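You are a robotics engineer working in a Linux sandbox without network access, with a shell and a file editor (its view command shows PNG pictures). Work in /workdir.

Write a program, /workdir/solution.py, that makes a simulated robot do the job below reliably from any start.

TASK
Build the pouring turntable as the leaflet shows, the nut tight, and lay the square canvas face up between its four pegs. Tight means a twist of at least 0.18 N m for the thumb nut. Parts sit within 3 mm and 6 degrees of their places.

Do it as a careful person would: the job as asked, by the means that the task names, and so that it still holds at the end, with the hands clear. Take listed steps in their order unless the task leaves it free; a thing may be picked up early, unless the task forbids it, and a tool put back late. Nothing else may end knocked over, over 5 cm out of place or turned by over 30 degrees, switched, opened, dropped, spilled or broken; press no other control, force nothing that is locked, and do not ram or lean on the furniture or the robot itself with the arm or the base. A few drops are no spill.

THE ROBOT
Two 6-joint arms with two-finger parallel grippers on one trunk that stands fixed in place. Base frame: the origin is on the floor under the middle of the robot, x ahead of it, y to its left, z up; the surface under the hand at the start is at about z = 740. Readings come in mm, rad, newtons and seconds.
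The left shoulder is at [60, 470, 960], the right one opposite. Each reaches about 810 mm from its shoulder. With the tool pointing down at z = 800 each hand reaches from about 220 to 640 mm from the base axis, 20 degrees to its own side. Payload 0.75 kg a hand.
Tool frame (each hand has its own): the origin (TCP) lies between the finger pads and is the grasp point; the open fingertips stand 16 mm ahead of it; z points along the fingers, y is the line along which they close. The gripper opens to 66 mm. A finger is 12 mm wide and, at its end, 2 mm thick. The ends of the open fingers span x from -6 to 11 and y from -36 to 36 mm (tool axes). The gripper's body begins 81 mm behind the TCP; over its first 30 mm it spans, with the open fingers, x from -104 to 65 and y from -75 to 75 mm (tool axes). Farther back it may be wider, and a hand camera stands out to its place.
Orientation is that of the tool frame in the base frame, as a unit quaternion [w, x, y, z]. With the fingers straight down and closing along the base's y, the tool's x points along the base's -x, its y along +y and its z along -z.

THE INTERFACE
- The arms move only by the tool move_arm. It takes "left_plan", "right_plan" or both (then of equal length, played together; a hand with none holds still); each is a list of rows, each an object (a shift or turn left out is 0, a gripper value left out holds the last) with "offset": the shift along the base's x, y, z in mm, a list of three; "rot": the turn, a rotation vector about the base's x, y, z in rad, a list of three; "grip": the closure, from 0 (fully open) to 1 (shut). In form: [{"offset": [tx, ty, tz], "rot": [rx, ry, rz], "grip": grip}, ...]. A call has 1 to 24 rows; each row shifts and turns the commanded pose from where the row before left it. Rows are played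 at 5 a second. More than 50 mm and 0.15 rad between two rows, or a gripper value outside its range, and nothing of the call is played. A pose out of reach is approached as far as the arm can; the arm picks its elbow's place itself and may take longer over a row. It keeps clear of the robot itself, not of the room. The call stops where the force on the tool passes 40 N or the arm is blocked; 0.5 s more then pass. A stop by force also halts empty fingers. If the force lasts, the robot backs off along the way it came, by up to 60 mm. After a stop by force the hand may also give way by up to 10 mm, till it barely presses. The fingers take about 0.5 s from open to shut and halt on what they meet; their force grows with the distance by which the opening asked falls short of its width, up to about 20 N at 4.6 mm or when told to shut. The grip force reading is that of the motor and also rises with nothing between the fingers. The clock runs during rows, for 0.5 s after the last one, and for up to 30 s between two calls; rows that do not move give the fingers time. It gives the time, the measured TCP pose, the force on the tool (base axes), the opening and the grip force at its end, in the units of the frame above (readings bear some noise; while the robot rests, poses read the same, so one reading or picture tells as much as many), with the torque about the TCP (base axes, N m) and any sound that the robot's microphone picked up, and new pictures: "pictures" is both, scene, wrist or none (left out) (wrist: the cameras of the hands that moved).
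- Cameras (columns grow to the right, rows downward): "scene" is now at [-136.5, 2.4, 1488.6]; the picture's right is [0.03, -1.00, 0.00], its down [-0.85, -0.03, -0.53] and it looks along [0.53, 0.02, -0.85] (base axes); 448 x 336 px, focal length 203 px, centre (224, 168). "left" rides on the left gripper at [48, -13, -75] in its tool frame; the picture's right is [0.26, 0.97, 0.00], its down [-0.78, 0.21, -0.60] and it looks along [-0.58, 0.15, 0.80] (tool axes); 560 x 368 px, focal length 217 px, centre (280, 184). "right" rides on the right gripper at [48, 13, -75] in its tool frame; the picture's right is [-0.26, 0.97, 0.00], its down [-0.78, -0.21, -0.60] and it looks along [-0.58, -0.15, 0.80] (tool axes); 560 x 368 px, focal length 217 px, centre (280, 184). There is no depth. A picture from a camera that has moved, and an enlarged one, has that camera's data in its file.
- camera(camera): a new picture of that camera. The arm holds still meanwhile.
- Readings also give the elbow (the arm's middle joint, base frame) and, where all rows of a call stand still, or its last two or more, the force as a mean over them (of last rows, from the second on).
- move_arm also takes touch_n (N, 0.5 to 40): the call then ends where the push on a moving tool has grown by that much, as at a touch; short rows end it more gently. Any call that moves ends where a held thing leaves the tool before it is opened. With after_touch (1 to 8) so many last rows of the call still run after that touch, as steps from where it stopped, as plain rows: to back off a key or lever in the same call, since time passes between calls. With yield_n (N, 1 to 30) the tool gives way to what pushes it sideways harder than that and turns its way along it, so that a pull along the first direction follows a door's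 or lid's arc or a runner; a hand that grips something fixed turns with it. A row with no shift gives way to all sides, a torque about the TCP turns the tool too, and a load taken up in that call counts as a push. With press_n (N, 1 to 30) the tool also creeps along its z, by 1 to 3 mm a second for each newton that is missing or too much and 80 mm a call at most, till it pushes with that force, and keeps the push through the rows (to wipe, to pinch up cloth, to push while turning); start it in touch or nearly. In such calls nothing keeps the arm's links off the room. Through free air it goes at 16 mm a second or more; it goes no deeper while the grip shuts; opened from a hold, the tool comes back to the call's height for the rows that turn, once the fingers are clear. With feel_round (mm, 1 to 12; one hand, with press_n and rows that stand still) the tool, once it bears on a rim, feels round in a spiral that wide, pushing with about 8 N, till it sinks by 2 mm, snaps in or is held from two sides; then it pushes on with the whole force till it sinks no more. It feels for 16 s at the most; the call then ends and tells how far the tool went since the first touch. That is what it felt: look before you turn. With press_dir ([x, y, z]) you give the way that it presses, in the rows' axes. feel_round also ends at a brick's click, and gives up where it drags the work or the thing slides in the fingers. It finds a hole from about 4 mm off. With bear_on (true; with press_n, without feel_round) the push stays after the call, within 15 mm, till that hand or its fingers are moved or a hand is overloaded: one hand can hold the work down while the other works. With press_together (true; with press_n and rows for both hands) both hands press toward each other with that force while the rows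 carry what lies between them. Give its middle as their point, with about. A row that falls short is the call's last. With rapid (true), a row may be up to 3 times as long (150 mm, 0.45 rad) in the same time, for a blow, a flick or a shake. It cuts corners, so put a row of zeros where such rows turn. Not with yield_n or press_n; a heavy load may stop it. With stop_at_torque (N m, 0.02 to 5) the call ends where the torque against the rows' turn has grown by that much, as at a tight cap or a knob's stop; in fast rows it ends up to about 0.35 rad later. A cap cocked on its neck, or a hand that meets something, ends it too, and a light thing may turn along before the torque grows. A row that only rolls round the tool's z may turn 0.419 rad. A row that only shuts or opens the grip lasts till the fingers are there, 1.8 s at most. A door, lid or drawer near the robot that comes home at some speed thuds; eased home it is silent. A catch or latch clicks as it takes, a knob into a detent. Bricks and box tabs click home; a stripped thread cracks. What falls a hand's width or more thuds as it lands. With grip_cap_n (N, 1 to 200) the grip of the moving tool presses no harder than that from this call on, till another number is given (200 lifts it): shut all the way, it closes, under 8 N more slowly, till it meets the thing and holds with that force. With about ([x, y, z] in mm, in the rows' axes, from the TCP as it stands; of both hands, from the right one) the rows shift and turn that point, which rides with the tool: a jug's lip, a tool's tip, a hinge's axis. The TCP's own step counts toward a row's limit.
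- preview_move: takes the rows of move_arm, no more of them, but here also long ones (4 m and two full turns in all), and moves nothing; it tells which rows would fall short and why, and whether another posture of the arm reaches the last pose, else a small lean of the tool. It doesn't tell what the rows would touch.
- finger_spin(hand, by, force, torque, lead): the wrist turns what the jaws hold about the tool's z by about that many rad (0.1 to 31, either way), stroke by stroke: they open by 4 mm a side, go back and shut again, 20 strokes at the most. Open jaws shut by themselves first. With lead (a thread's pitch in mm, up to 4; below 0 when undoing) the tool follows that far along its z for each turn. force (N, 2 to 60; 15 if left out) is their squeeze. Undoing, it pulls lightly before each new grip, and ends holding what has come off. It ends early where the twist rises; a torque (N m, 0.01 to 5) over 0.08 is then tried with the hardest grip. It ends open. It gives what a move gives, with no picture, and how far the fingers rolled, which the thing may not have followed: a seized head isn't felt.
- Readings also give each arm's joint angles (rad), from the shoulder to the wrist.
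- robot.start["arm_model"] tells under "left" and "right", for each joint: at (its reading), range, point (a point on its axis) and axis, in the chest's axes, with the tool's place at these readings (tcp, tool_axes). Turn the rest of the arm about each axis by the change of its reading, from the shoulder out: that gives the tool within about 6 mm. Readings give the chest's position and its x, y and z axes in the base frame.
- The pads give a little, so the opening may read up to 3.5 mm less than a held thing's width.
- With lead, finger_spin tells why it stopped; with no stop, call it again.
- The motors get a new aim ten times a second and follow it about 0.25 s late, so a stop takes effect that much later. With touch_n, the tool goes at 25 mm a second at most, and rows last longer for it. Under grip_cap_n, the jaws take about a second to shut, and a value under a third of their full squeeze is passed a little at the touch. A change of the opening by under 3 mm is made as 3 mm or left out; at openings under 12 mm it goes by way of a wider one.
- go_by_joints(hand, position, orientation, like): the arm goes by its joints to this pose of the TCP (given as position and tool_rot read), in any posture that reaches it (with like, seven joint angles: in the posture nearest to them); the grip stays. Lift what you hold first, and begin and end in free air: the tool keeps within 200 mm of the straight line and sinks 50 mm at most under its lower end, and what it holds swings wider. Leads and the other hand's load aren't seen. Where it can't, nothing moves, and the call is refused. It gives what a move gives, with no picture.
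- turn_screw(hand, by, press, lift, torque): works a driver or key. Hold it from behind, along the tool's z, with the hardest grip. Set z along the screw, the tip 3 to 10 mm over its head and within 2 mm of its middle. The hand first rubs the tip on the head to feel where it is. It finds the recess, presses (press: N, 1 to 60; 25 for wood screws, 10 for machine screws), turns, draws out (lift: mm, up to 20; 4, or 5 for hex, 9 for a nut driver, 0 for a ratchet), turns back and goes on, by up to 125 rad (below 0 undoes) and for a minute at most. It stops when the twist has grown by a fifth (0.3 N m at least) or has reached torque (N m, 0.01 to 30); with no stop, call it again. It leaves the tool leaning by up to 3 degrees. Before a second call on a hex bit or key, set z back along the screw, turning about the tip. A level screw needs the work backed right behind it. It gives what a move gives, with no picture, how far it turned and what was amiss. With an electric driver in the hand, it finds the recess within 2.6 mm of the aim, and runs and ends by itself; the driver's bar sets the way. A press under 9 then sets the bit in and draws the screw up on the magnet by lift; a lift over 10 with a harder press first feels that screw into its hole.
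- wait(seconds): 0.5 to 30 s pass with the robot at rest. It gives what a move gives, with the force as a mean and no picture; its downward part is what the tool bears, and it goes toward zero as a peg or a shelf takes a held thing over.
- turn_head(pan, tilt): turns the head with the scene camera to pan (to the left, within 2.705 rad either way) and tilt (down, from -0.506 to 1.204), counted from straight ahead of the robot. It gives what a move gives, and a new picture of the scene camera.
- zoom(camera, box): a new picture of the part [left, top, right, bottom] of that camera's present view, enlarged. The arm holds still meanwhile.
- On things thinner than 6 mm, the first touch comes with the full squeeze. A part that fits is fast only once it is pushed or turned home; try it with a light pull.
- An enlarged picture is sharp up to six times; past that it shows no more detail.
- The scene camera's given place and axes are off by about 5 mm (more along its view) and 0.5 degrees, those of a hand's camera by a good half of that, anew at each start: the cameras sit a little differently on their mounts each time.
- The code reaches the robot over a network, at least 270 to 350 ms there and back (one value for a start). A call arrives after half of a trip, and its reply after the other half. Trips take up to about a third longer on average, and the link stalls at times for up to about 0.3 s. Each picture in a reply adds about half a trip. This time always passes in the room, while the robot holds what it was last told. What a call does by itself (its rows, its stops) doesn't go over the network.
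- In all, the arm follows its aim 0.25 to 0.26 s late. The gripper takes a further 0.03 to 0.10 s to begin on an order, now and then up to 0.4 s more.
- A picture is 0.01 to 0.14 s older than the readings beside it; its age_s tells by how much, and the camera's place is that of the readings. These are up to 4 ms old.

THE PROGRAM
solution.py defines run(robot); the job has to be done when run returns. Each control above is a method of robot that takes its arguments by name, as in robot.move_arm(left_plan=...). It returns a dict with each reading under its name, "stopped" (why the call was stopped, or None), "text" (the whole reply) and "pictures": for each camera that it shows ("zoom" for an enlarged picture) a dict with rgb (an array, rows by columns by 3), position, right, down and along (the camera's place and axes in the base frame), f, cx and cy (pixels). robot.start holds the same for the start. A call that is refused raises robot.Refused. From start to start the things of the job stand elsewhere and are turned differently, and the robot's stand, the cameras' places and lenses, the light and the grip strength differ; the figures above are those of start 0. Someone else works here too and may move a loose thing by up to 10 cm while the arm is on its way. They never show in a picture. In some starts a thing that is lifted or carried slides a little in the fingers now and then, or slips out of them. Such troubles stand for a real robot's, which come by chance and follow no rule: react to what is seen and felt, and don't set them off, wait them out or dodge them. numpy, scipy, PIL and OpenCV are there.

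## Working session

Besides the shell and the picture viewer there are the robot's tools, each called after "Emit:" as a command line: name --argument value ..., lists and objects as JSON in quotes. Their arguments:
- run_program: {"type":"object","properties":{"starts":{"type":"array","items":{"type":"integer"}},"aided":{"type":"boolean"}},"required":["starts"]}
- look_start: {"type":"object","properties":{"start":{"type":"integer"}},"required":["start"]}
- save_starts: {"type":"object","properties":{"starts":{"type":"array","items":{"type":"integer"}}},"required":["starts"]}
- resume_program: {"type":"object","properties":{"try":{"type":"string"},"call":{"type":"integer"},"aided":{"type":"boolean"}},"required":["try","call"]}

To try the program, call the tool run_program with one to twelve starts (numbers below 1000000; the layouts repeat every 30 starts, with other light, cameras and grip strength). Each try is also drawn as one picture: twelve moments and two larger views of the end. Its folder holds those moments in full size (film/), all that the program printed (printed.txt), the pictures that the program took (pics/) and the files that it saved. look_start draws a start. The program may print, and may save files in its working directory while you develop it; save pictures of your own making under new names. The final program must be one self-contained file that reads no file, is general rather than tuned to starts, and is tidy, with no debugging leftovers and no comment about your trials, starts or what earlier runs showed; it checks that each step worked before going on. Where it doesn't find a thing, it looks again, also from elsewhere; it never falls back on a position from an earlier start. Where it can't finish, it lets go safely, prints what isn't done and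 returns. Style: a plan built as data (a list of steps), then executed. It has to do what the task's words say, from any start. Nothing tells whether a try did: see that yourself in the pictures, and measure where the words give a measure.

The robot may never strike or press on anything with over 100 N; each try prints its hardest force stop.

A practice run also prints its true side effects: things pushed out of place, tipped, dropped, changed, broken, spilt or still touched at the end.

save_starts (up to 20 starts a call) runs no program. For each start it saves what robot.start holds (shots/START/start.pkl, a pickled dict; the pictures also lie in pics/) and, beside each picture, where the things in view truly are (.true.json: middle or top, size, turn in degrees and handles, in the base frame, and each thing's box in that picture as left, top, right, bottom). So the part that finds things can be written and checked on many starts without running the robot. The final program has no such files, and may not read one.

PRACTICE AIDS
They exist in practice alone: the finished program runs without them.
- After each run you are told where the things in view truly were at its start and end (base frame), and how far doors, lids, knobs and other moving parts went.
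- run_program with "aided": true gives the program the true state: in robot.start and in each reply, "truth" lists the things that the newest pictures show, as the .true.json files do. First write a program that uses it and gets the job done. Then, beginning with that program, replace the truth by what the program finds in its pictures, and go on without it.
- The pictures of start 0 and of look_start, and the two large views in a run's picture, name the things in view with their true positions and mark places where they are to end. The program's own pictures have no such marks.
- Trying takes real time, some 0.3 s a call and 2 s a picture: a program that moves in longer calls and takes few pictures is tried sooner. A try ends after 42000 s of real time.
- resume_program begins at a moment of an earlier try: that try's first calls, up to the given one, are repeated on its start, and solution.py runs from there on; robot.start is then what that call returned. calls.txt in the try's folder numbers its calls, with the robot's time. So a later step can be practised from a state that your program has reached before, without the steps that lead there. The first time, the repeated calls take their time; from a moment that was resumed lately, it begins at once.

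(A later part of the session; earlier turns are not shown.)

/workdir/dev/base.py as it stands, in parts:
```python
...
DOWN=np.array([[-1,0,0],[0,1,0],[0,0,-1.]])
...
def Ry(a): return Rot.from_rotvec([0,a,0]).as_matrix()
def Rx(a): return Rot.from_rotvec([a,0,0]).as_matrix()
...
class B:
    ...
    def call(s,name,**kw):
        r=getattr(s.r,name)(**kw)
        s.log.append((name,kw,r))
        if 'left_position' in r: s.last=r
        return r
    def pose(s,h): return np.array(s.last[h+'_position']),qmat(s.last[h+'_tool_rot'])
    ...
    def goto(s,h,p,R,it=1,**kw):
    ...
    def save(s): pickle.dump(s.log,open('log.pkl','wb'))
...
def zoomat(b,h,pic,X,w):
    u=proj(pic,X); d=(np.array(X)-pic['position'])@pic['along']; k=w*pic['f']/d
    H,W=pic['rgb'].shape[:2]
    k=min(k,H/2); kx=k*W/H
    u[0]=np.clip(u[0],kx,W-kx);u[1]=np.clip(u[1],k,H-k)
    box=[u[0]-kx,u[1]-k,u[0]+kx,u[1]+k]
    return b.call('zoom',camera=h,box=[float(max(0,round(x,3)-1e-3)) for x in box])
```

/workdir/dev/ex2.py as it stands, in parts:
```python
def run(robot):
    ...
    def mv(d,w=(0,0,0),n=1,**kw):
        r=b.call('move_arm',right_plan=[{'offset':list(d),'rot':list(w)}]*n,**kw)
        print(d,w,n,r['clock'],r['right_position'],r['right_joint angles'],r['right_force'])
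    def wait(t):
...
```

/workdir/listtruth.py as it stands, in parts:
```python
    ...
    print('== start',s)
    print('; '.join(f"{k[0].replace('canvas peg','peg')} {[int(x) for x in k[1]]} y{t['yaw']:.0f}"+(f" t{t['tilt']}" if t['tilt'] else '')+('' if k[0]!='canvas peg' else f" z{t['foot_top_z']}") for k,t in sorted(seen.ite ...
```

```bash
cd /workdir && head -82 runs/006_start0/printed.txt | sed 's/\[-0.0, /[0, /;s/, -0.0/, 0/g;s/, 0\.0,/,/g;s/(0, 0, 0) 1//' | tr -d ',' | cut -c1-120
```

```text
goto left [0.  0.4 6.2] [-0.6  0.3  0. ] None [5.9 -3.2 1.9]
goto right [-2.5 -6.1 -2.3] [-0.6  0.1  0.2] None [-7.7 -7.6 0.5]
wait 0.5 5.0 [418.4 -104.9 877.8] [0.796 0.635 1.236 003 1.276 0.794] [-7.7 -7.8 0.8]
wait 0.5 6.3 [418.5 -104.7 877.8] [0.796 0.635 1.234 003 1.276 0.794] [-6.6 -7.8 -0.5]
wait 1 8.1 [418.7 -104.4 877.9] [0.796 0.637 1.234 003 1.276 0.794] [-6.3 -7.1 0.8]
wait 3 11.9 [418.8 -103.9 878.1] [0.796 0.637 1.232 003 1.276 0.794] [-5.3 -6.1 0.5]
wait 10 22.7 [419.3 -103.3 877.7] [0.798 0.639 1.229 003 1.276 0.796] [-2.8 -3.4 0.3]
[2.0 0.0]  23.7 [419.5 -103.1 877.9] [0.798 0.641 1.223 003 1.279 0.796] [-9.2 -9.1 -0.8]
[2.0 0.0]  24.7 [419.8 -102.9 877.2] [0.798 0.644 1.222 003 1.279 0.796] [-9.1 -9.2 -0.1]
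[2.0 0.0]  25.7 [421.4 -101.9 877.7] [0.796 0.649 1.21 003 1.285 0.796] [-10.0 -9.3 -0.8]
[2.0 0.0]  26.7 [423.1 -102.1 877.8] [0.792 0.653 1.204 003 1.288 0.796] [-10.1 -9.0 -1.0]
[2.0 0.0]  27.7 [425.1 -102.4 877.6] [0.791 0.658 1.196 003 1.292 0.792] [-9.4 -9.5 -0.9]
[2.0 0.0]  28.8 [427.2 -102.1 877.3] [0.787 0.665 1.183 003 1.297 0.791] [-9.6 -9.4 -1.1]
[2.0 0.0]  29.8 [429.3 -102.4 877.7] [0.784 0.67 1.175 003 1.3 0.787] [-10.0 -9.3 0.1]
[2.0 0.0]  30.8 [430.9 -102.3 877.8] [0.782 0.674 1.166 003 1.306 0.784] [-10.3 -9.4 0.1]
wait 2 33.6 [431.6 -102.2 877.8] [0.782 0.675 1.164 003 1.306 0.784] [-9.3 -8.4 -1.7]
[-2.0 0 0]  34.6 [431.8 -102.2 877.8] [0.782 0.675 1.162 003 1.306 0.784] [-1.7 -0.7 0.9]
[-2.0 0 0]  35.6 [432.1 -101.9 877.7] [0.782 0.675 1.164 003 1.304 0.784] [2.8 2.5 2.2]
[-2.0 0 0]  36.6 [431.6 -102.4 876.4] [0.782 0.675 1.168 003 1.299 0.784] [5.9 6.3 0.5]
[-2.0 0 0]  37.6 [429.3 -103.5 872.5] [0.782 0.675 1.182 003 1.292 0.784] [8.5 7.1 -1.1]
[-2.0 0 0]  38.6 [426.6 -103.6 869.8] [0.785 0.675 1.192 003 1.286 0.787] [10.1 9.8 -0.4]
[-2.0 0 0]  39.6 [424.4 -104.1 868.7] [0.789 0.67 1.206 003 1.281 0.789] [10.8 9.8 -1.7]
[-2.0 0 0]  40.6 [422.9 -104.0 868.7] [0.791 0.667 1.21 003 1.279 0.792] [11.0 9.9 -0.9]
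[-2.0 0 0]  41.6 [421.1 -103.4 868.9] [0.794 0.663 1.215 003 1.278 0.794] [9.7 10.7 -2.0]
[-2.0 0 0]  42.6 [418.2 -103.6 869.0] [0.798 0.656 1.227 003 1.272 0.799] [10.3 11.2 -1.0]
[-2.0 0 0]  43.6 [417.1 -104.3 869.1] [0.799 0.651 1.237 003 1.269 0.801] [11.2 10.0 -1.9]
[-2.0 0 0]  44.6 [414.7 -103.6 868.6] [0.803 0.648 1.244 003 1.265 0.805] [10.8 10.7 -1.7]
[-2.0 0 0]  45.6 [412.7 -103.0 868.5] [0.806 0.644 1.251 003 1.262 0.808] [10.8 9.7 -1.5]
[-2.0 0 0]  46.6 [410.5 -103.3 869.5] [0.81 0.635 1.264 003 1.257 0.81] [10.4 10.2 -0.9]
[-2.0 0 0]  47.6 [409.2 -103.8 869.2] [0.81 0.632 1.271 003 1.253 0.812] [11.2 9.2 -0.9]
wait 2 50.4 [408.8 -103.9 869.4] [0.812 0.632 1.272 003 1.253 0.812] [9.3 8.8 -0.8]
[12.0 0.0]  51.4 [414.7 -102.7 877.4] [0.805 0.632 1.244 003 1.271 0.808] [-8.6 -8.8 0.0]
[0.0 2.0 0.0]  52.4 [416.3 -102.0 877.9] [0.803 0.637 1.232 003 1.276 0.806] [-10.2 -9.6 -1.4]
[0.0 2.0 0.0]  53.5 [417.6 -100.5 877.3] [0.803 0.644 1.222 003 1.279 0.806] [-9.4 -9.2 -1.3]
[0.0 2.0 0.0]  54.5 [418.9 -99.3 877.5] [0.803 0.651 1.21 003 1.285 0.806] [-8.0 -9.4 -0.7]
[0.0 2.0 0.0]  55.5 [419.1 -98.0 877.2] [0.805 0.654 1.203 003 1.288 0.806] [-9.3 -9.8 -1.1]
[0.0 2.0 0.0]  56.5 [418.3 -95.8 877.5] [0.808 0.658 1.196 003 1.292 0.81] [-8.1 -9.8 -1.6]
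[0.0 2.0 0.0]  57.5 [418.5 -93.7 877.6] [0.812 0.665 1.183 003 1.299 0.812] [-8.5 -10.5 -0.5]
[0.0 2.0 0.0]  58.5 [418.7 -91.3 877.9] [0.813 0.67 1.171 003 1.304 0.815] [-9.0 -10.6 -0.7]
[0.0 2.0 0.0]  59.5 [418.6 -89.7 877.5] [0.817 0.677 1.162 003 1.307 0.817] [-8.7 -8.9 -0.6]
wait 2 62.3 [418.4 -88.9 877.2] [0.817 0.677 1.161 003 1.307 0.817] [-7.6 -8.5 0.8]
[0 -2.0 0]  63.3 [418.5 -88.7 877.2] [0.817 0.679 1.161 003 1.306 0.817] [-3.2 -2.7 1.6]
[0 -2.0 0]  64.3 [419.1 -88.4 877.2] [0.817 0.679 1.161 003 1.304 0.817] [2.8 3.5 2.3]
[0 -2.0 0]  65.3 [418.4 -89.3 875.5] [0.817 0.679 1.166 003 1.3 0.817] [6.4 7.8 0.2]
[0 -2.0 0]  66.3 [416.7 -92.3 870.3] [0.815 0.679 1.183 003 1.292 0.817] [8.6 10.4 -1.4]
[0 -2.0 0]  67.3 [417.2 -94.4 868.4] [0.812 0.677 1.192 003 1.288 0.815] [9.8 11.4 -1.1]
[0 -2.0 0]  68.3 [416.7 -95.4 868.5] [0.812 0.674 1.199 003 1.285 0.813] [10.9 11.9 -1.2]
[0 -2.0 0]  69.3 [416.9 -97.3 869.7] [0.808 0.667 1.206 003 1.283 0.812] [9.2 10.4 -2.1]
[0 -2.0 0]  70.3 [416.6 -100.8 868.7] [0.805 0.66 1.223 003 1.274 0.808] [9.2 10.8 -1.6]
[0 -2.0 0]  71.3 [417.2 -103.1 869.0] [0.799 0.654 1.23 003 1.272 0.803] [9.8 11.1 -2.5]
[0 -2.0 0]  72.3 [416.8 -104.2 869.4] [0.799 0.651 1.239 003 1.269 0.801] [9.6 10.8 -1.6]
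[0 -2.0 0]  73.3 [416.5 -106.7 869.6] [0.796 0.642 1.25 003 1.264 0.799] [9.4 11.3 -1.2]
[0 -2.0 0]  74.5 [417.3 -109.0 869.3] [0.792 0.641 1.257 003 1.26 0.794] [10.1 10.9 -1.4]
[0 -2.0 0]  75.5 [417.0 -110.0 869.2] [0.791 0.635 1.265 003 1.255 0.792] [9.4 9.7 -1.8]
[0 -2.0 0]  76.5 [416.7 -112.3 869.7] [0.787 0.628 1.276 003 1.253 0.791] [9.3 11.2 -2.6]
wait 2 79.3 [416.6 -112.6 869.9] [0.787 0.628 1.278 003 1.251 0.791] [8.0 10.4 -2.5]
[0.0 12.0 0.0]  80.3 [418.1 -106.0 878.1] [0.796 0.632 1.243 003 1.272 0.796] [-8.7 -10.9 -1.0]
[0.0 2.0]  81.3 [418.3 -105.2 878.9] [0.796 0.632 1.237 003 1.278 0.796] [-8.3 -8.7 -1.1]
[0.0 2.0]  82.3 [418.3 -105.0 880.8] [0.796 0.632 1.23 003 1.285 0.796] [-7.6 -9.0 -1.1]
[0.0 2.0]  83.3 [418.0 -105.2 880.9] [0.796 0.632 1.23 003 1.288 0.796] [-6.6 -6.2 -1.1]
[0.0 2.0]  84.3 [418.5 -104.7 882.9] [0.796 0.632 1.223 003 1.293 0.796] [-3.4 -4.6 -0.8]
[0.0 2.0]  85.3 [417.4 -105.3 882.9] [0.796 0.632 1.223 003 1.3 0.796] [-4.3 -6.6 -1.9]
[0.0 2.0]  86.3 [417.9 -105.1 884.8] [0.796 0.632 1.216 003 1.306 0.796] [-6.1 -6.4 -2.9]
[0.0 2.0]  87.3 [418.2 -104.8 886.6] [0.796 0.632 1.211 003 1.312 0.796] [-5.9 -6.8 -2.5]
[0.0 2.0]  88.3 [417.9 -105.1 887.1] [0.796 0.632 1.21 003 1.316 0.796] [-4.2 -5.6 -2.3]
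wait 2 91.2 [418.3 -104.4 887.6] [0.796 0.632 1.208 003 1.316 0.796] [-3.6 -4.5 -1.7]
[0 0 -2.0]  92.2 [418.4 -104.2 887.8] [0.796 0.632 1.206 003 1.316 0.796] [-5.5 -6.2 -2.1]
[0 0 -2.0]  93.2 [419.7 -103.0 887.9] [0.796 0.632 1.206 002 1.307 0.796] [1.2 0.3 0.0]
[0 0 -2.0]  94.2 [419.9 -102.8 887.9] [0.796 0.632 1.206 002 1.306 0.798] [-0.6 -1.4 0.5]
[0 0 -2.0]  95.2 [420.7 -102.0 887.7] [0.796 0.632 1.206 002 1.3 0.798] [1.0 1.6 2.1]
[0 0 -2.0]  96.2 [421.4 -101.4 887.5] [0.798 0.632 1.208 002 1.293 0.798] [2.5 2.2 3.1]
[0 0 -2.0]  97.2 [420.6 -101.6 884.8] [0.798 0.632 1.216 002 1.285 0.798] [3.0 1.7 2.9]
[0 0 -2.0]  98.2 [420.6 -101.6 883.6] [0.798 0.634 1.216 002 1.283 0.798] [-0.2 -1.5 2.5]
[0 0 -2.0]  99.2 [421.0 -101.2 882.7] [0.798 0.634 1.22 002 1.276 0.798] [1.6 1.1 3.2]
[0 0 -2.0]  100.2 [420.8 -101.1 880.9] [0.798 0.635 1.223 002 1.271 0.798] [1.3 1.5 3.0]
[0 0 -2.0]  101.2 [420.6 -101.4 878.5] [0.798 0.639 1.227 002 1.267 0.798] [-0.6 -0.7 1.9]
[0 0 -2.0]  102.2 [421.0 -101.0 877.4] [0.798 0.641 1.227 002 1.262 0.798] [1.8 2.1 3.6]
[0 0 -2.0]  103.2 [421.0 -101.3 874.4] [0.798 0.642 1.234 002 1.253 0.798] [0.5 0.7 2.8]
[0 0 -2.0]  104.2 [420.8 -101.0 872.7] [0.798 0.644 1.236 002 1.248 0.798] [1.1 1.3 2.6]
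[0 0 -2.0]  105.2 [420.9 -101.2 870.8] [0.798 0.648 1.239 002 1.244 0.798] [1.5 0.6 3.3]
wait 2 108.0 [420.3 -101.4 869.6] [0.798 0.649 1.239 002 1.244 0.798] [0.1 -0.1 3.1]
[0.0 12.0]  109.0 [416.9 -105.3 869.7] [0.798 0.649 1.239 002 1.271 0.798] [-2.2 -2.4 -3.8]
```

```bash
cd /workdir
cat > dev/fit0.py <<'E'
# development-only bundle adjuster with free dimensions
import numpy as np, cv2, json, pickle, glob
from scipy.spatial.transform import Rotation as Rot
from scipy.optimize import least_squares
from PIL import Image
D0=dict(fh=10,cr=12,ch=18,sr=5,sc=1.5, bb=5.35, hh=27,hr=4,hc=1, nw=15.3,nd=7,ah=4.3,ae=82,aeh=4.3, wb=4.2,wt=2, nr=13,nb=4, p1=12,p2=24,pr=6,p3=34,pt=2,bt=8,
        fr=70,ft=62,br=17.5,bh=11,Hr=24,ht=51,wr=12,nh=11,pc=14,pH=38,cs=75,ct=17)
def boxedges(x0,x1,y0,y1,z0,z1,bottom=False):
    E=[]
    c=[(x0,y0),(x1,y0),(x1,y1),(x0,y1)]
    for i in range(4):
        a,b=c[i],c[(i+1)%4]
        E.append(('l',(*a,z1),(*b,z1)))
        if bottom: E.append(('l',(*a,z0),(*b,z0))); E.append(('l',(*a,z0),(*a,z1)))
    return E
def model(name,D):
    d=type('d',(),D)
    if name=='spindle foot':
        return [('c',0,0,d.fh,d.fr),('c',0,0,0,d.fr),('c',0,0,d.ch,d.cr),('c',0,0,d.fh,d.cr),('c',0,0,d.ft,d.sr-d.sc),('c',0,0,d.ft-d.sc,d.sr),('s',d.ch,d.ft-d.sc,d.sr),('s',d.fh,d.ch,d.cr)],[('c',0,d.fh,d.fr),('c',0,d.ch,d.cr),('c',0,d.ft-d.sc,d.sr),('c',0,d.ft,d.sr-d.sc)]
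    if name=='thrust bearing': return [('c',0,0,d.bh,d.br),('c',0,0,d.bh,d.bb)],[('c',0,d.bh,d.br)]
    if name=='turntable hub': return [('c',0,0,d.hh,d.Hr),('c',0,0,0,d.Hr),('s',0,d.hh,d.Hr),('c',0,0,d.ht,d.hr-d.hc),('s',d.hh,d.ht-d.hc,d.hr)],[('c',0,d.hh,d.Hr),('c',0,d.ht-d.hc,d.hr)]
    if name=='blue cross arm':
        return boxedges(-100,-d.nw,-15,15,0,14)+boxedges(d.nw,100,-15,15,0,14)+[('l',(-100,s*15,0),(100,s*15,0)) for s in (-1,1)]+[('l',(-d.nw,s*15,14-d.nd),(d.nw,s*15,14-d.nd)) for s in (-1,1)]+[('c',0,0,14-d.nd,d.ah),('c',d.ae,0,14,d.aeh),('c',-d.ae,0,14,d.aeh)],[('b',-100,-d.nw,-15,15,0,14),('b',d.nw,100,-15,15,0,14),('b',-100,100,-15,15,0,14-d.nd)]
    if name=='pink cross arm':
        return boxedges(-100,100,-15,15,0,14)+[('c',0,0,14,d.ah),('c',d.ae,0,14,d.aeh),('c',-d.ae,0,14,d.aeh)],[('b',-100,100,-15,15,0,14)]
    if name=='steel washer': return [('c',0,0,d.wt,d.wr),('c',0,0,d.wt,d.wb)],[('c',0,d.wt,d.wr)]
    if name=='thumb nut': return [('c',0,0,d.nh,d.nr),('c',0,0,d.nh,d.nb),('c',0,0,0,d.nr),('s',0,d.nh,d.nr)],[('c',0,d.nh,d.nr)]
    if name=='canvas peg': return [('c',0,0,d.p2,d.pc),('c',0,0,d.p1,d.pc),('s',d.p1,d.p2,d.pc),('s',d.p2,d.p3,d.pr),('c',0,0,d.p3,d.pr),('c',0,0,d.p2,d.pr),('c',0,0,d.pH,d.pt)],[('c',d.p1,d.p2,d.pc),('c',0,d.p3,d.pr),('c',0,d.pH,d.pt)]
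    if name=='square blank canvas': return boxedges(-d.cs,d.cs,-d.cs,d.cs,0,d.ct,True),[('b',-d.cs,d.cs,-d.cs,d.cs,0,d.ct)]
    if name=='peg block': return boxedges(-105,105,-20,20,0,16),[('b',-105,105,-20,20,0,16)]
    if name=='washer board': return boxedges(-55,55,-28,28,0,d.bt),[('b',-55,55,-28,28,0,d.bt)]
    return [],[]
def sample(E,cam,counts):
    P=[];T=[]
    for e,n in zip(E,counts):
        s=(np.arange(n)+.5)/n
        if e[0]=='c':
            a=2*np.pi*s;P.append(np.c_[e[1]+e[4]*np.cos(a),e[2]+e[4]*np.sin(a),np.full(n,e[3])]);T.append(np.c_[-np.sin(a),np.cos(a),0*a])
        elif e[0]=='l':
            a,b=np.array(e[1],float),np.array(e[2],float);P.append(a+s[:,None]*(b-a));T.append(np.tile((b-a)/np.linalg.norm(b-a),(n,1)))
        else:
            rho=np.hypot(*cam[:2]);h=np.arccos(min(1,e[3]/rho));a0=np.arctan2(cam[1],cam[0])
            a=a0+h*np.where(np.arange(n)%2,1,-1)
            P.append(np.c_[e[3]*np.cos(a),e[3]*np.sin(a),e[1]+s*(e[2]-e[1])]);T.append(np.tile([0,0,1.],(n,1)))
    return np.vstack(P),np.vstack(T)
def elen(e): return 2*np.pi*e[4] if e[0]=='c' else np.linalg.norm(np.subtract(e[1],e[2])) if e[0]=='l' else 2*(e[2]-e[1])
def hidden(S,P,C,eps=.12):
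    d=C-P;hid=np.zeros(len(P),bool)
    with np.errstate(all='ignore'):
      for s in S:
        if s[0]=='b':
            lo=np.array(s[1::2])+eps;hi=np.array(s[2::2])-eps
            a,b=(lo-P)/d,(hi-P)/d;t0=np.minimum(a,b).max(1);t1=np.maximum(a,b).min(1)
        else:
            a,b=(s[1]+eps-P[:,2])/d[:,2],(s[2]-eps-P[:,2])/d[:,2]
            A=(d[:,:2]**2).sum(1);B=(d[:,:2]*P[:,:2]).sum(1);q=np.sqrt(B*B-A*((P[:,:2]**2).sum(1)-(s[3]-eps)**2))
            t0=np.maximum(np.minimum(a,b),(-B-q)/A);t1=np.minimum(np.maximum(a,b),(-B+q)/A)
        hid|=(np.maximum(t0,0)<np.minimum(t1,1))
    return hid
def Rz(a): c,s=np.cos(a),np.sin(a);return np.array([[c,-s,0],[s,c,0],[0,0,1]])
def load(path):
    p=json.load(open(path[:-4]+'.json'));p['rgb']=np.array(Image.open(path).convert('RGB'));return p
def camR(p):
    M=np.array([p['right'],p['down'],p['along']]).T;u,_,v=np.linalg.svd(M);return u@v
def project(p,R,c,X):
    Y=(X-c)@R;return np.c_[p['cx']-.5+p['f']*Y[:,0]/Y[:,2],p['cy']-.5+p['f']*Y[:,1]/Y[:,2]],Y[:,2]
def fingermask(p):
    if 'fm' not in p:
        g=cv2.GaussianBlur(p['rgb'].max(2),(0,0),1.5)<p.get('dark',42)
        n,lab=cv2.connectedComponents(g.astype(np.uint8))
        ids=set(lab[-1])|set(lab[len(lab)//3:,0])|set(lab[len(lab)//3:,-1]);ids.discard(0)
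        p['fm']=cv2.dilate(np.isin(lab,list(ids)).astype(np.uint8),np.ones((9,9),np.uint8))>0
    return p['fm']
def visible(p,R,c,parts,D,step=5):
    out=[]
    M=[model(q['name'],D) for q in parts]
    H,W=p['rgb'].shape[:2];fm=fingermask(p)
    for k,q in enumerate(parts):
        E,S=M[k]
        if not E: continue
        Rq=Rz(q['yaw']);cl=Rq.T@(c-q['t']);dist=np.linalg.norm(cl)
        if p['f']/dist<.55: continue
        counts=[int(np.clip(elen(e)*p['f']/dist/step,4,150)) for e in E]
        P,T=sample(E,cl,counts);X=P@Rq.T+q['t'];u,z=project(p,R,c,X)
        ok=(z>20)&(u[:,0]>4)&(u[:,0]<W-5)&(u[:,1]>4)&(u[:,1]<H-5)
        if ok.sum()<8: continue
        ok[ok]&=~fm[u[ok,1].astype(int),u[ok,0].astype(int)]
        for j,o in enumerate(parts):
            if M[j][1]:
                Ro=Rz(o['yaw']);ok&=~hidden(M[j][1],(X-o['t'])@Ro,Ro.T@(c-o['t']))
        u2,_=project(p,R,c,X+.1*T@Rq.T);t=u2-u;t/=np.linalg.norm(t,axis=1)[:,None]+1e-9
        if ok.sum()>=8: out.append(dict(k=k,counts=counts,ok=ok,u=u[ok],n=np.c_[-t[ok,1],t[ok,0]],eid=np.repeat(np.arange(len(E)),counts)[ok]))
    return out
def search(p,u,n,sig):
    if 'im' not in p: p['im']=cv2.GaussianBlur(p['rgb'].astype(np.float32),(0,0),.8)
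    K=int(3*sig+3);s=np.arange(-K,K+.1,.5);t=np.c_[n[:,1],-n[:,0]];pr=0
    for a in (-1.5,0,1.5):
        m=(u[:,None]+s[None,:,None]*n[:,None]+a*t[:,None]).astype(np.float32)
        pr=pr+cv2.remap(p['im'],m[...,0],m[...,1],cv2.INTER_LINEAR,borderMode=cv2.BORDER_REPLICATE)/3
    g=np.linalg.norm(pr[:,2:]-pr[:,:-2],axis=2);s=s[1:-1]
    a,b,c=g[:,:-2],g[:,1:-1],g[:,2:];pk=(b>=a)&(b>c)&(b>2)
    d=s[1:-1]+.25*(a-c)/np.minimum(a-2*b+c,-1e-6)*pk
    w=pk*b/(b+8)*np.exp(-d**2/2/sig**2);j=w.argmax(1);i=np.arange(len(u))
    return d[i,j],w[i,j]
def shift(p,V,rad):
    im=cv2.GaussianBlur(p['rgb'].astype(np.float32),(0,0),2)
    gx=cv2.Sobel(im,-1,1,0)/8;gy=cv2.Sobel(im,-1,0,1)/8
    u=np.vstack([v['u'] for v in V]);n=np.vstack([v['n'] for v in V]);H,W=im.shape[:2]
    sel=np.linspace(0,len(u)-1,min(len(u),250)).astype(int);u=u[sel];n=n[sel]
    g=np.arange(-rad,rad+1,2);dx,dy=np.meshgrid(g,g);sc=0;fm=fingermask(p)
    for a,b in zip(u,n):
        x=np.clip(a[0]+dx,0,W-1).astype(int);y=np.clip(a[1]+dy,0,H-1).astype(int)
        m=np.linalg.norm(gx[y,x]*b[0]+gy[y,x]*b[1],axis=2);o=np.linalg.norm(gx[y,x]*b[1]-gy[y,x]*b[0],axis=2);m=np.maximum(m-o,0)*~fm[y,x];sc=sc+m/(m+4)
    j=np.unravel_index(sc.argmax(),sc.shape);return np.array([dx[j],dy[j]],float)
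def fitcam(p,parts,D,R=None,c=None,rad=40,sigs=(8,6,4,3,2,1.5,1.2,1.2)):
    R=camR(p) if R is None else R;c=np.array(p['position'],float) if c is None else c
    if rad:
        V=visible(p,R,c,parts,D)
        if not V: return R,c,0,None
        d=shift(p,V,rad);u=np.vstack([v['u'] for v in V]).mean(0)
        a=np.r_[(u-[p['cx'],p['cy']])/p['f'],1];b=np.r_[(u+d-[p['cx'],p['cy']])/p['f'],1]
        w=np.cross(b,a)/np.linalg.norm(a)/np.linalg.norm(b);R=R@Rot.from_rotvec(w).as_matrix()
    R0,c0=R.copy(),c.copy()
    for sig in sigs:
        V=visible(p,R,c,parts,D)
        if not V: return R,c,0,None
        X=np.vstack([points(v,parts,D,c) for v in V]);u=np.vstack([v['u'] for v in V]);n=np.vstack([v['n'] for v in V])
        d,w=search(p,u,n,sig);Y=(X-c)@R
        g=(np.c_[n,-(n*Y[:,:2]).sum(1)/Y[:,2]]*p['f']/Y[:,2:])@R.T
        J=-np.c_[g,np.cross(X-c,g)]
        Pi=np.diag([1/15**2]*3+[1/.06**2]*3);x0=np.r_[c-c0,Rot.from_matrix(R@R0.T).as_rotvec()]
        A=J.T@(J*w[:,None])/sig**2+Pi;x=np.linalg.solve(A,J.T@(w*d)/sig**2-Pi@x0)
        c=c+x[:3];R=Rot.from_rotvec(x[3:]).as_matrix()@R
    return R,c,w.mean(),np.linalg.inv(A)
def points(v,parts,D,c):
    q=parts[v['k']];Rq=Rz(q['yaw']);P,_=sample(model(q['name'],D)[0],Rq.T@(c-q['t']),v['counts']);return P[v['ok']]@Rq.T+q['t']
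def draw(p,R,c,parts,D,s=2):
    im=cv2.resize(p['rgb'],None,fx=s,fy=s,interpolation=cv2.INTER_CUBIC)
    for v in visible(p,R,c,parts,D):
        d,w=search(p,v['u'],v['n'],1.2)
        for a,ww in zip(v['u'],w): cv2.circle(im,(int(round((a[0]+.5)*s-.5)),int(round((a[1]+.5)*s-.5))),1,(0,255,0) if ww>.25 else (255,0,0),-1)
    return im
def truthparts(things):
    return [dict(name=t['name'],t=np.array([*t['centre'][:2],t['foot_top_z'][0]],float),yaw=np.radians(t['yaw'])) for t in things if not t['tilt']]
def grid(ims,cols,out):
    H=max(i.shape[0] for i in ims);W=max(i.shape[1] for i in ims);M=np.zeros((H*((len(ims)+cols-1)//cols),W*cols,3),np.uint8)
    for i,im in enumerate(ims): M[i//cols*H:i//cols*H+im.shape[0],i%cols*W:i%cols*W+im.shape[1]]=im
    Image.fromarray(M).save(out)
E
cat > dev/t1.py <<'E'
import sys;sys.path.insert(0,'dev')
from fit0 import *
parts=truthparts(json.load(open('shots/0/pics/000_scene.true.json'))['things'])+[dict(name='pink cross arm',t=np.array([199,-198,740.]),yaw=np.radians(-82))]
D=dict(D0);ims=[];out=[]
for run in ('004','005'):
    fs=sorted(glob.glob(f'runs/{run}_start0/pics/*.png'))
    for i,f in enumerate(fs):
        if 'scene' in f or 'zoom' in f: continue
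        if run=='005' and '000' in f: continue
        p=load(f);R,c,q,C=fitcam(p,parts,D)
        R,c,q,C=fitcam(p,parts,D,R,c,0)
        print(f,q.round(2),np.round(c-p['position'],1),np.degrees(Rot.from_matrix(R@camR(p).T).as_rotvec()).round(1),np.degrees(np.sqrt(np.diag(C))[3:]).round(2))
        ims.append(draw(p,R,c,parts,D,1))
        out.append((f,fs[i+1] if i+1<len(fs) and 'zoom' in fs[i+1] else None,R,c))
grid(ims,4,'pics/m.png');pickle.dump(out,open('dev/t1.pkl','wb'))
E
time python3 dev/t1.py
```

```text
runs/004_start0/pics/000_left.png 0.88 [ 0.6  1.4 -3.4] [0.8 0.6 0.2] [1.91 1.96 3.39]
runs/004_start0/pics/000_right.png 0.6 [-3.6 -3.1 -1.5] [-0.5 -0.9  2. ] [0.64 0.47 0.14]
runs/004_start0/pics/005_right.png 0.69 [-2.9 -1.5 -1.1] [-0.9 -0.7  2.3] [0.43 0.57 0.19]
runs/004_start0/pics/009_right.png 0.66 [-3.  -0.6 -2.3] [-1.7 -0.7  2.1] [0.31 0.36 0.3 ]
runs/004_start0/pics/014_right.png 0.65 [-2.7 -3.4 -1.2] [-0.5 -0.7  2.4] [0.17 0.14 0.07]
runs/004_start0/pics/018_right.png 0.59 [-2.7 -2.2 -2.9] [-1.3 -0.7  2.2] [0.07 0.11 0.07]
runs/004_start0/pics/023_right.png 0.63 [-2.4 -2.8 -2. ] [-0.4 -0.9  2.1] [0.13 0.09 0.05]
runs/004_start0/pics/028_right.png 0.61 [ 4.4 -2.4  0.4] [-0.6 -0.2  2.3] [0.1  0.22 0.06]
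runs/005_start0/pics/020_left.png 0.65 [ 1.2  5.4 -1.9] [-0.2  0.6 -0.4] [0.23 0.37 0.35]
runs/005_start0/pics/025_left.png 0.52 [ 6.1  6.6 -0.5] [0.4 0.7 1.1] [0.1  0.22 0.62]
runs/005_start0/pics/029_left.png 0.61 [ 5.   3.4 -0.9] [0.4 1.4 0.6] [0.09 0.12 0.06]
runs/005_start0/pics/034_left.png 0.81 [ 4.2  5.  -0.3] [-0.6  1.2  0.6] [0.21 0.12 0.08]
runs/005_start0/pics/039_left.png 0.91 [ 4.2  4.  -1. ] [-0.7  1.1  0.9] [0.41 0.23 0.14]
runs/005_start0/pics/045_left.png 0.83 [7.4 2.7 1.1] [0.4 0.3 2.1] [0.36 0.28 0.53]
runs/005_start0/pics/051_left.png 0.73 [-0.1  5.6 -0.6] [0.4 1.  1.1] [0.57 0.5  0.51]
runs/005_start0/pics/056_left.png 0.53 [ 4.  -3.1  3. ] [1.  1.2 2.6] [0.25 0.35 0.65]
real	0m5.980s
user	0m5.831s
sys	0m0.166s
```

View /workdir/pics/m.png

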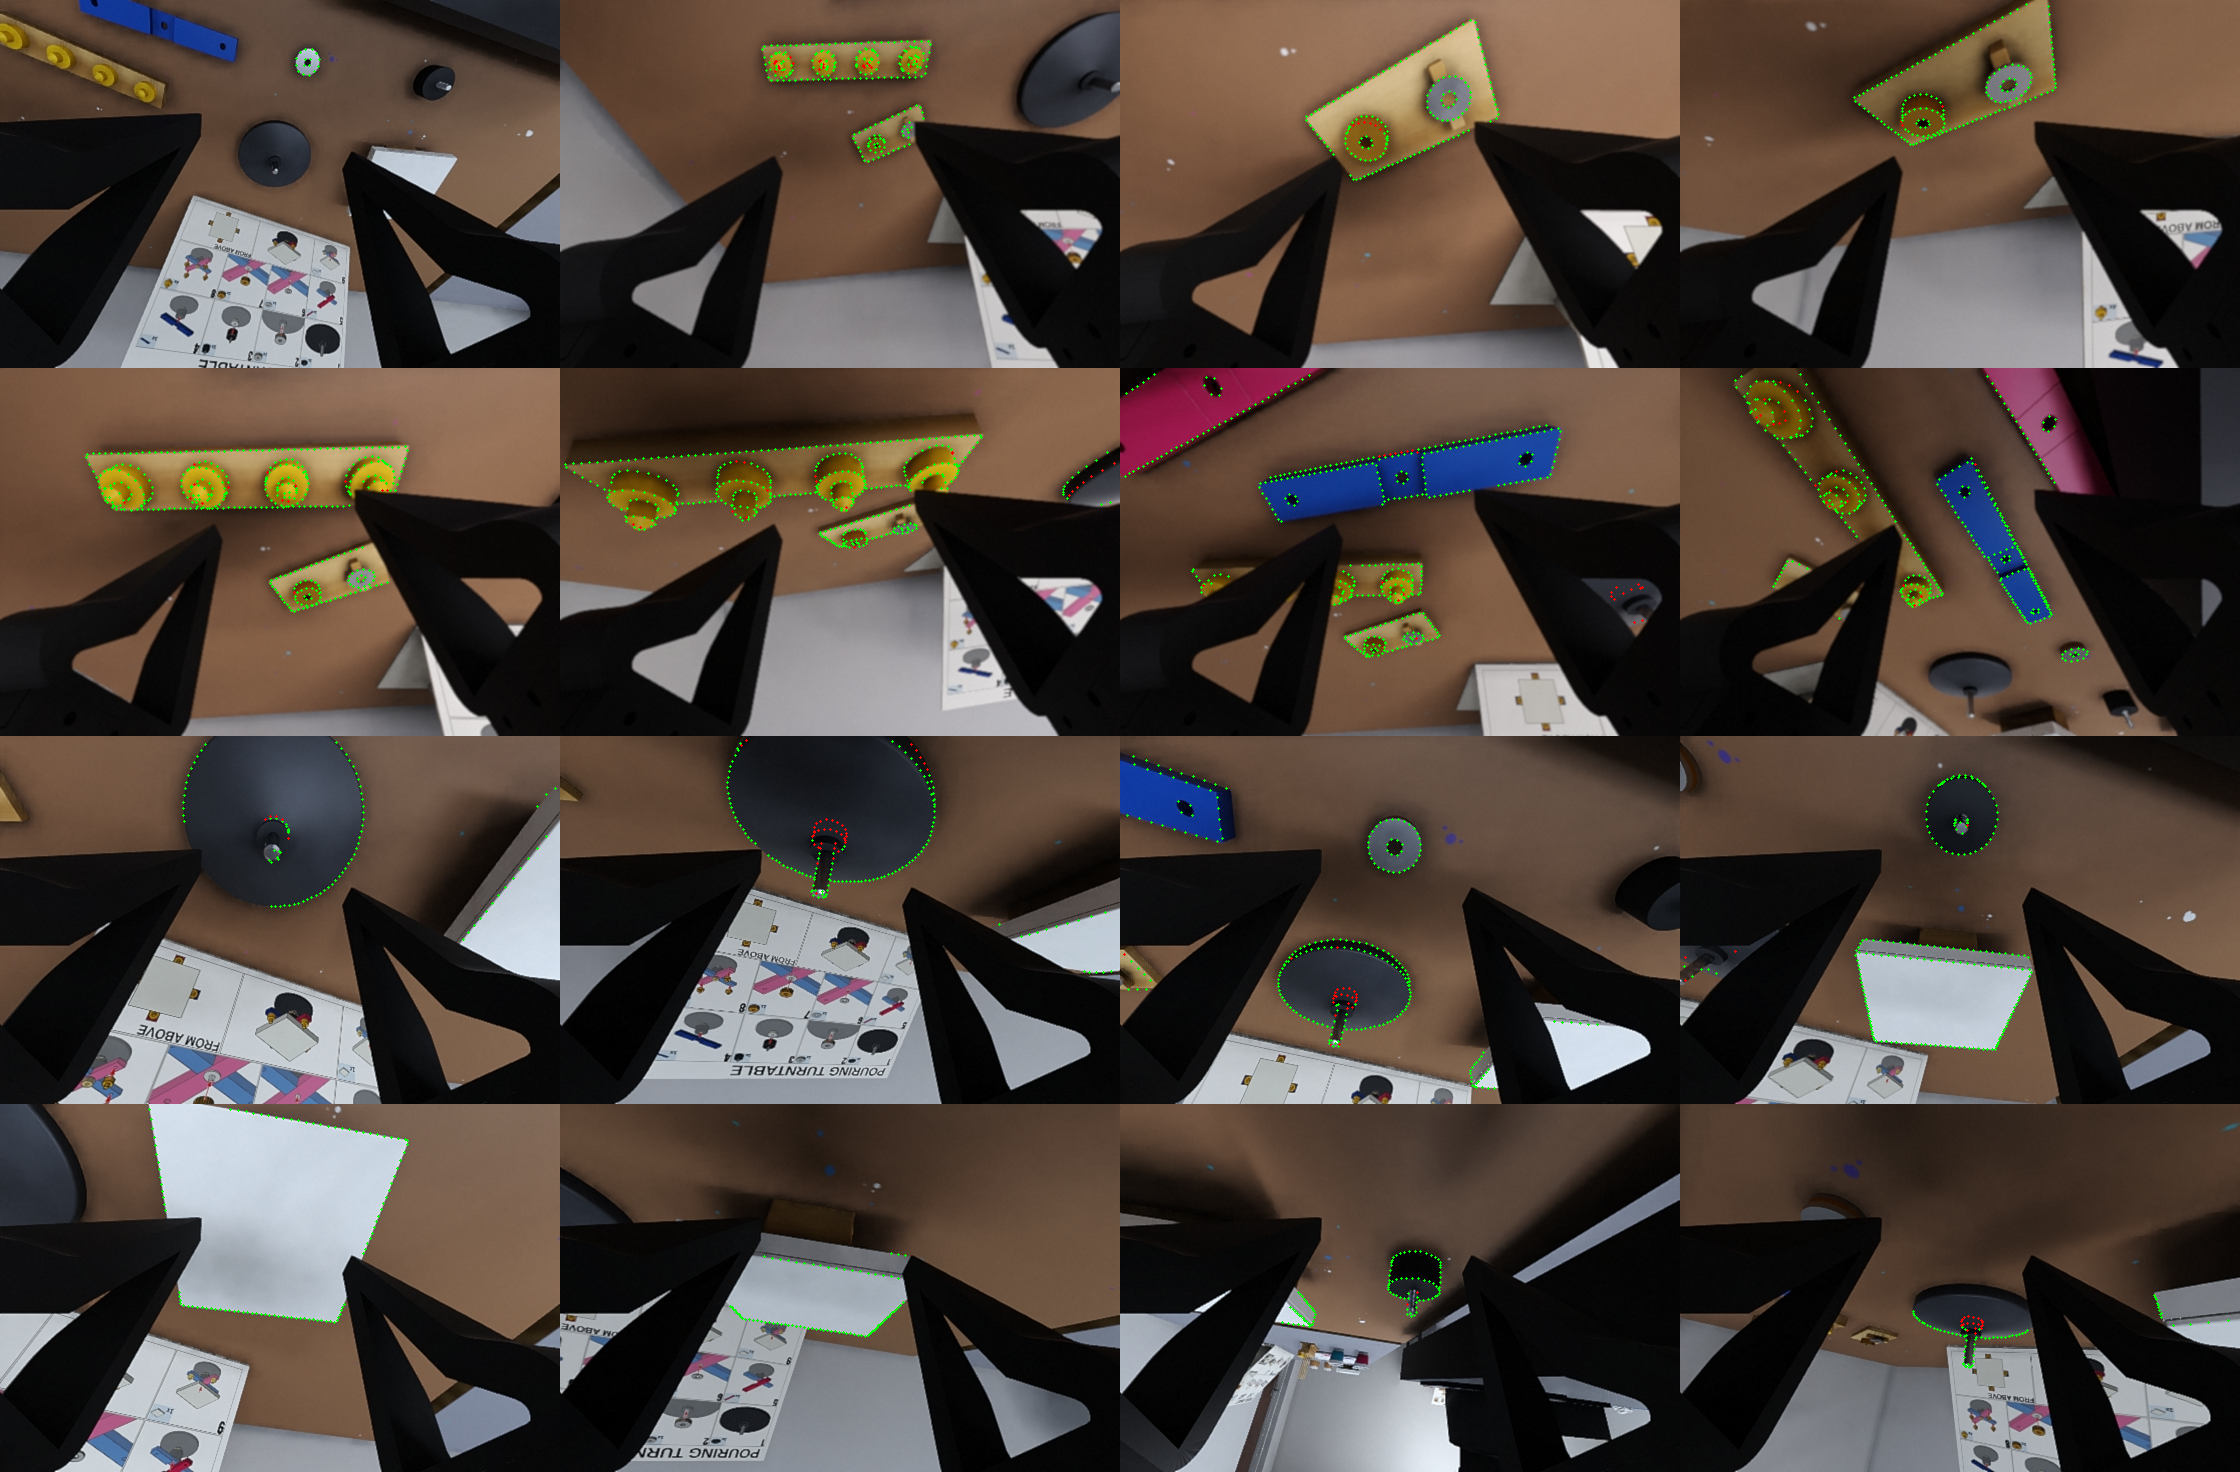

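```bash
cd /workdir && cat > dev/ex3.py <<'E'
def run(robot):
    b=B(robot)
    T={}
    for t in robot.start['truth']: T.setdefault(t['name'],[]).append(np.array(t['centre']))
    rng=np.random.default_rng(int(robot.start['left_position'][0]*10))
    def safe(h,p,R):
        p0,R0=b.pose(h)
        if np.linalg.norm(p0[:2]-p[:2])>120:
            b.goto(h,[(p0[0]+p[0])/2,(p0[1]+p[1])/2,900],(Rot.from_rotvec(Rot.from_matrix(R@R0.T).as_rotvec()/2).as_matrix()@R0))
        b.goto(h,p,R)
    b.goto('left',[320,380,1000],DOWN)
    for h,names in (('right',['peg block','washer board','blue cross arm','spindle foot']),('left',['square blank canvas','turntable hub','thrust bearing','spindle foot'])):
        for name in names:
            if name not in T: continue
            X=T[name][0]
            for k in range(6):
                yaw=rng.uniform(-1.3,1.3)+(0.4 if h=='right' else -0.4)
                if X[0]<330: yaw=rng.uniform(-.6,.6)
                R=Rz(yaw)@Ry(rng.uniform(-.45,.3))@Rx(rng.uniform(-.15,.15))@DOWN
                z=rng.uniform(825,870)+(25 if name in('square blank canvas','spindle foot','turntable hub') else 0)
                look=R@np.array([-.36,0,.93]); cam=X-look*(z+75-X[2])/-look[2]
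                p=cam-R@np.array([48,0,-75]); p[2]=z; p[0]=np.clip(p[0],280,520)
                safe(h,p,R)
                r=b.call('wait',seconds=0.5)
                r=b.call('camera',camera=h)
                if k<3: zoomat(b,h,r['pictures'][h],X,dict(zip(names,(45,40,60,70) if h=='right' else (90,40,30,40)))[name])
        # same pose from different sides
        p,R=b.pose(h)
        for d,w in (([0,25,0],[0,0,0]),([0,-25,0],[0,0,0]),([25,0,0],[0,0,0]),([-25,0,0],[0,0,0]),([0,0,25],[0,0,0]),([0,0,0],[0,0,.1]),([0,0,0],[0,0,-.1]),([0,0,0],[.1,0,0]),([0,0,0],[-.1,0,0]),([0,0,0],[0,.1,0]),([0,0,0],[0,-.1,0])):
            b.call('move_arm',**{h+'_plan':[{'offset':d,'rot':w},{},{'offset':[-x/2 for x in d],'rot':[-x/2 for x in w]},{'offset':[-x/2 for x in d],'rot':[-x/2 for x in w]},{},{}]})
            b.call('camera',camera=h)
        b.goto(h,[p[0],p[1],920],DOWN)
        for g in (0.3,0.6,0.85,1,0):
            r=b.call('move_arm',**{h+'_plan':[{'grip':g},{}]})
            print(g,r[h+'_finger_gap'],r[h+'_grip_force'])
            b.call('camera',camera=h)
        b.goto(h,[320,380 if h=='left' else -380,1000],DOWN)
    b.save()
E
cat dev/base.py dev/ex3.py > solution.py
```

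```text
(no output)
```

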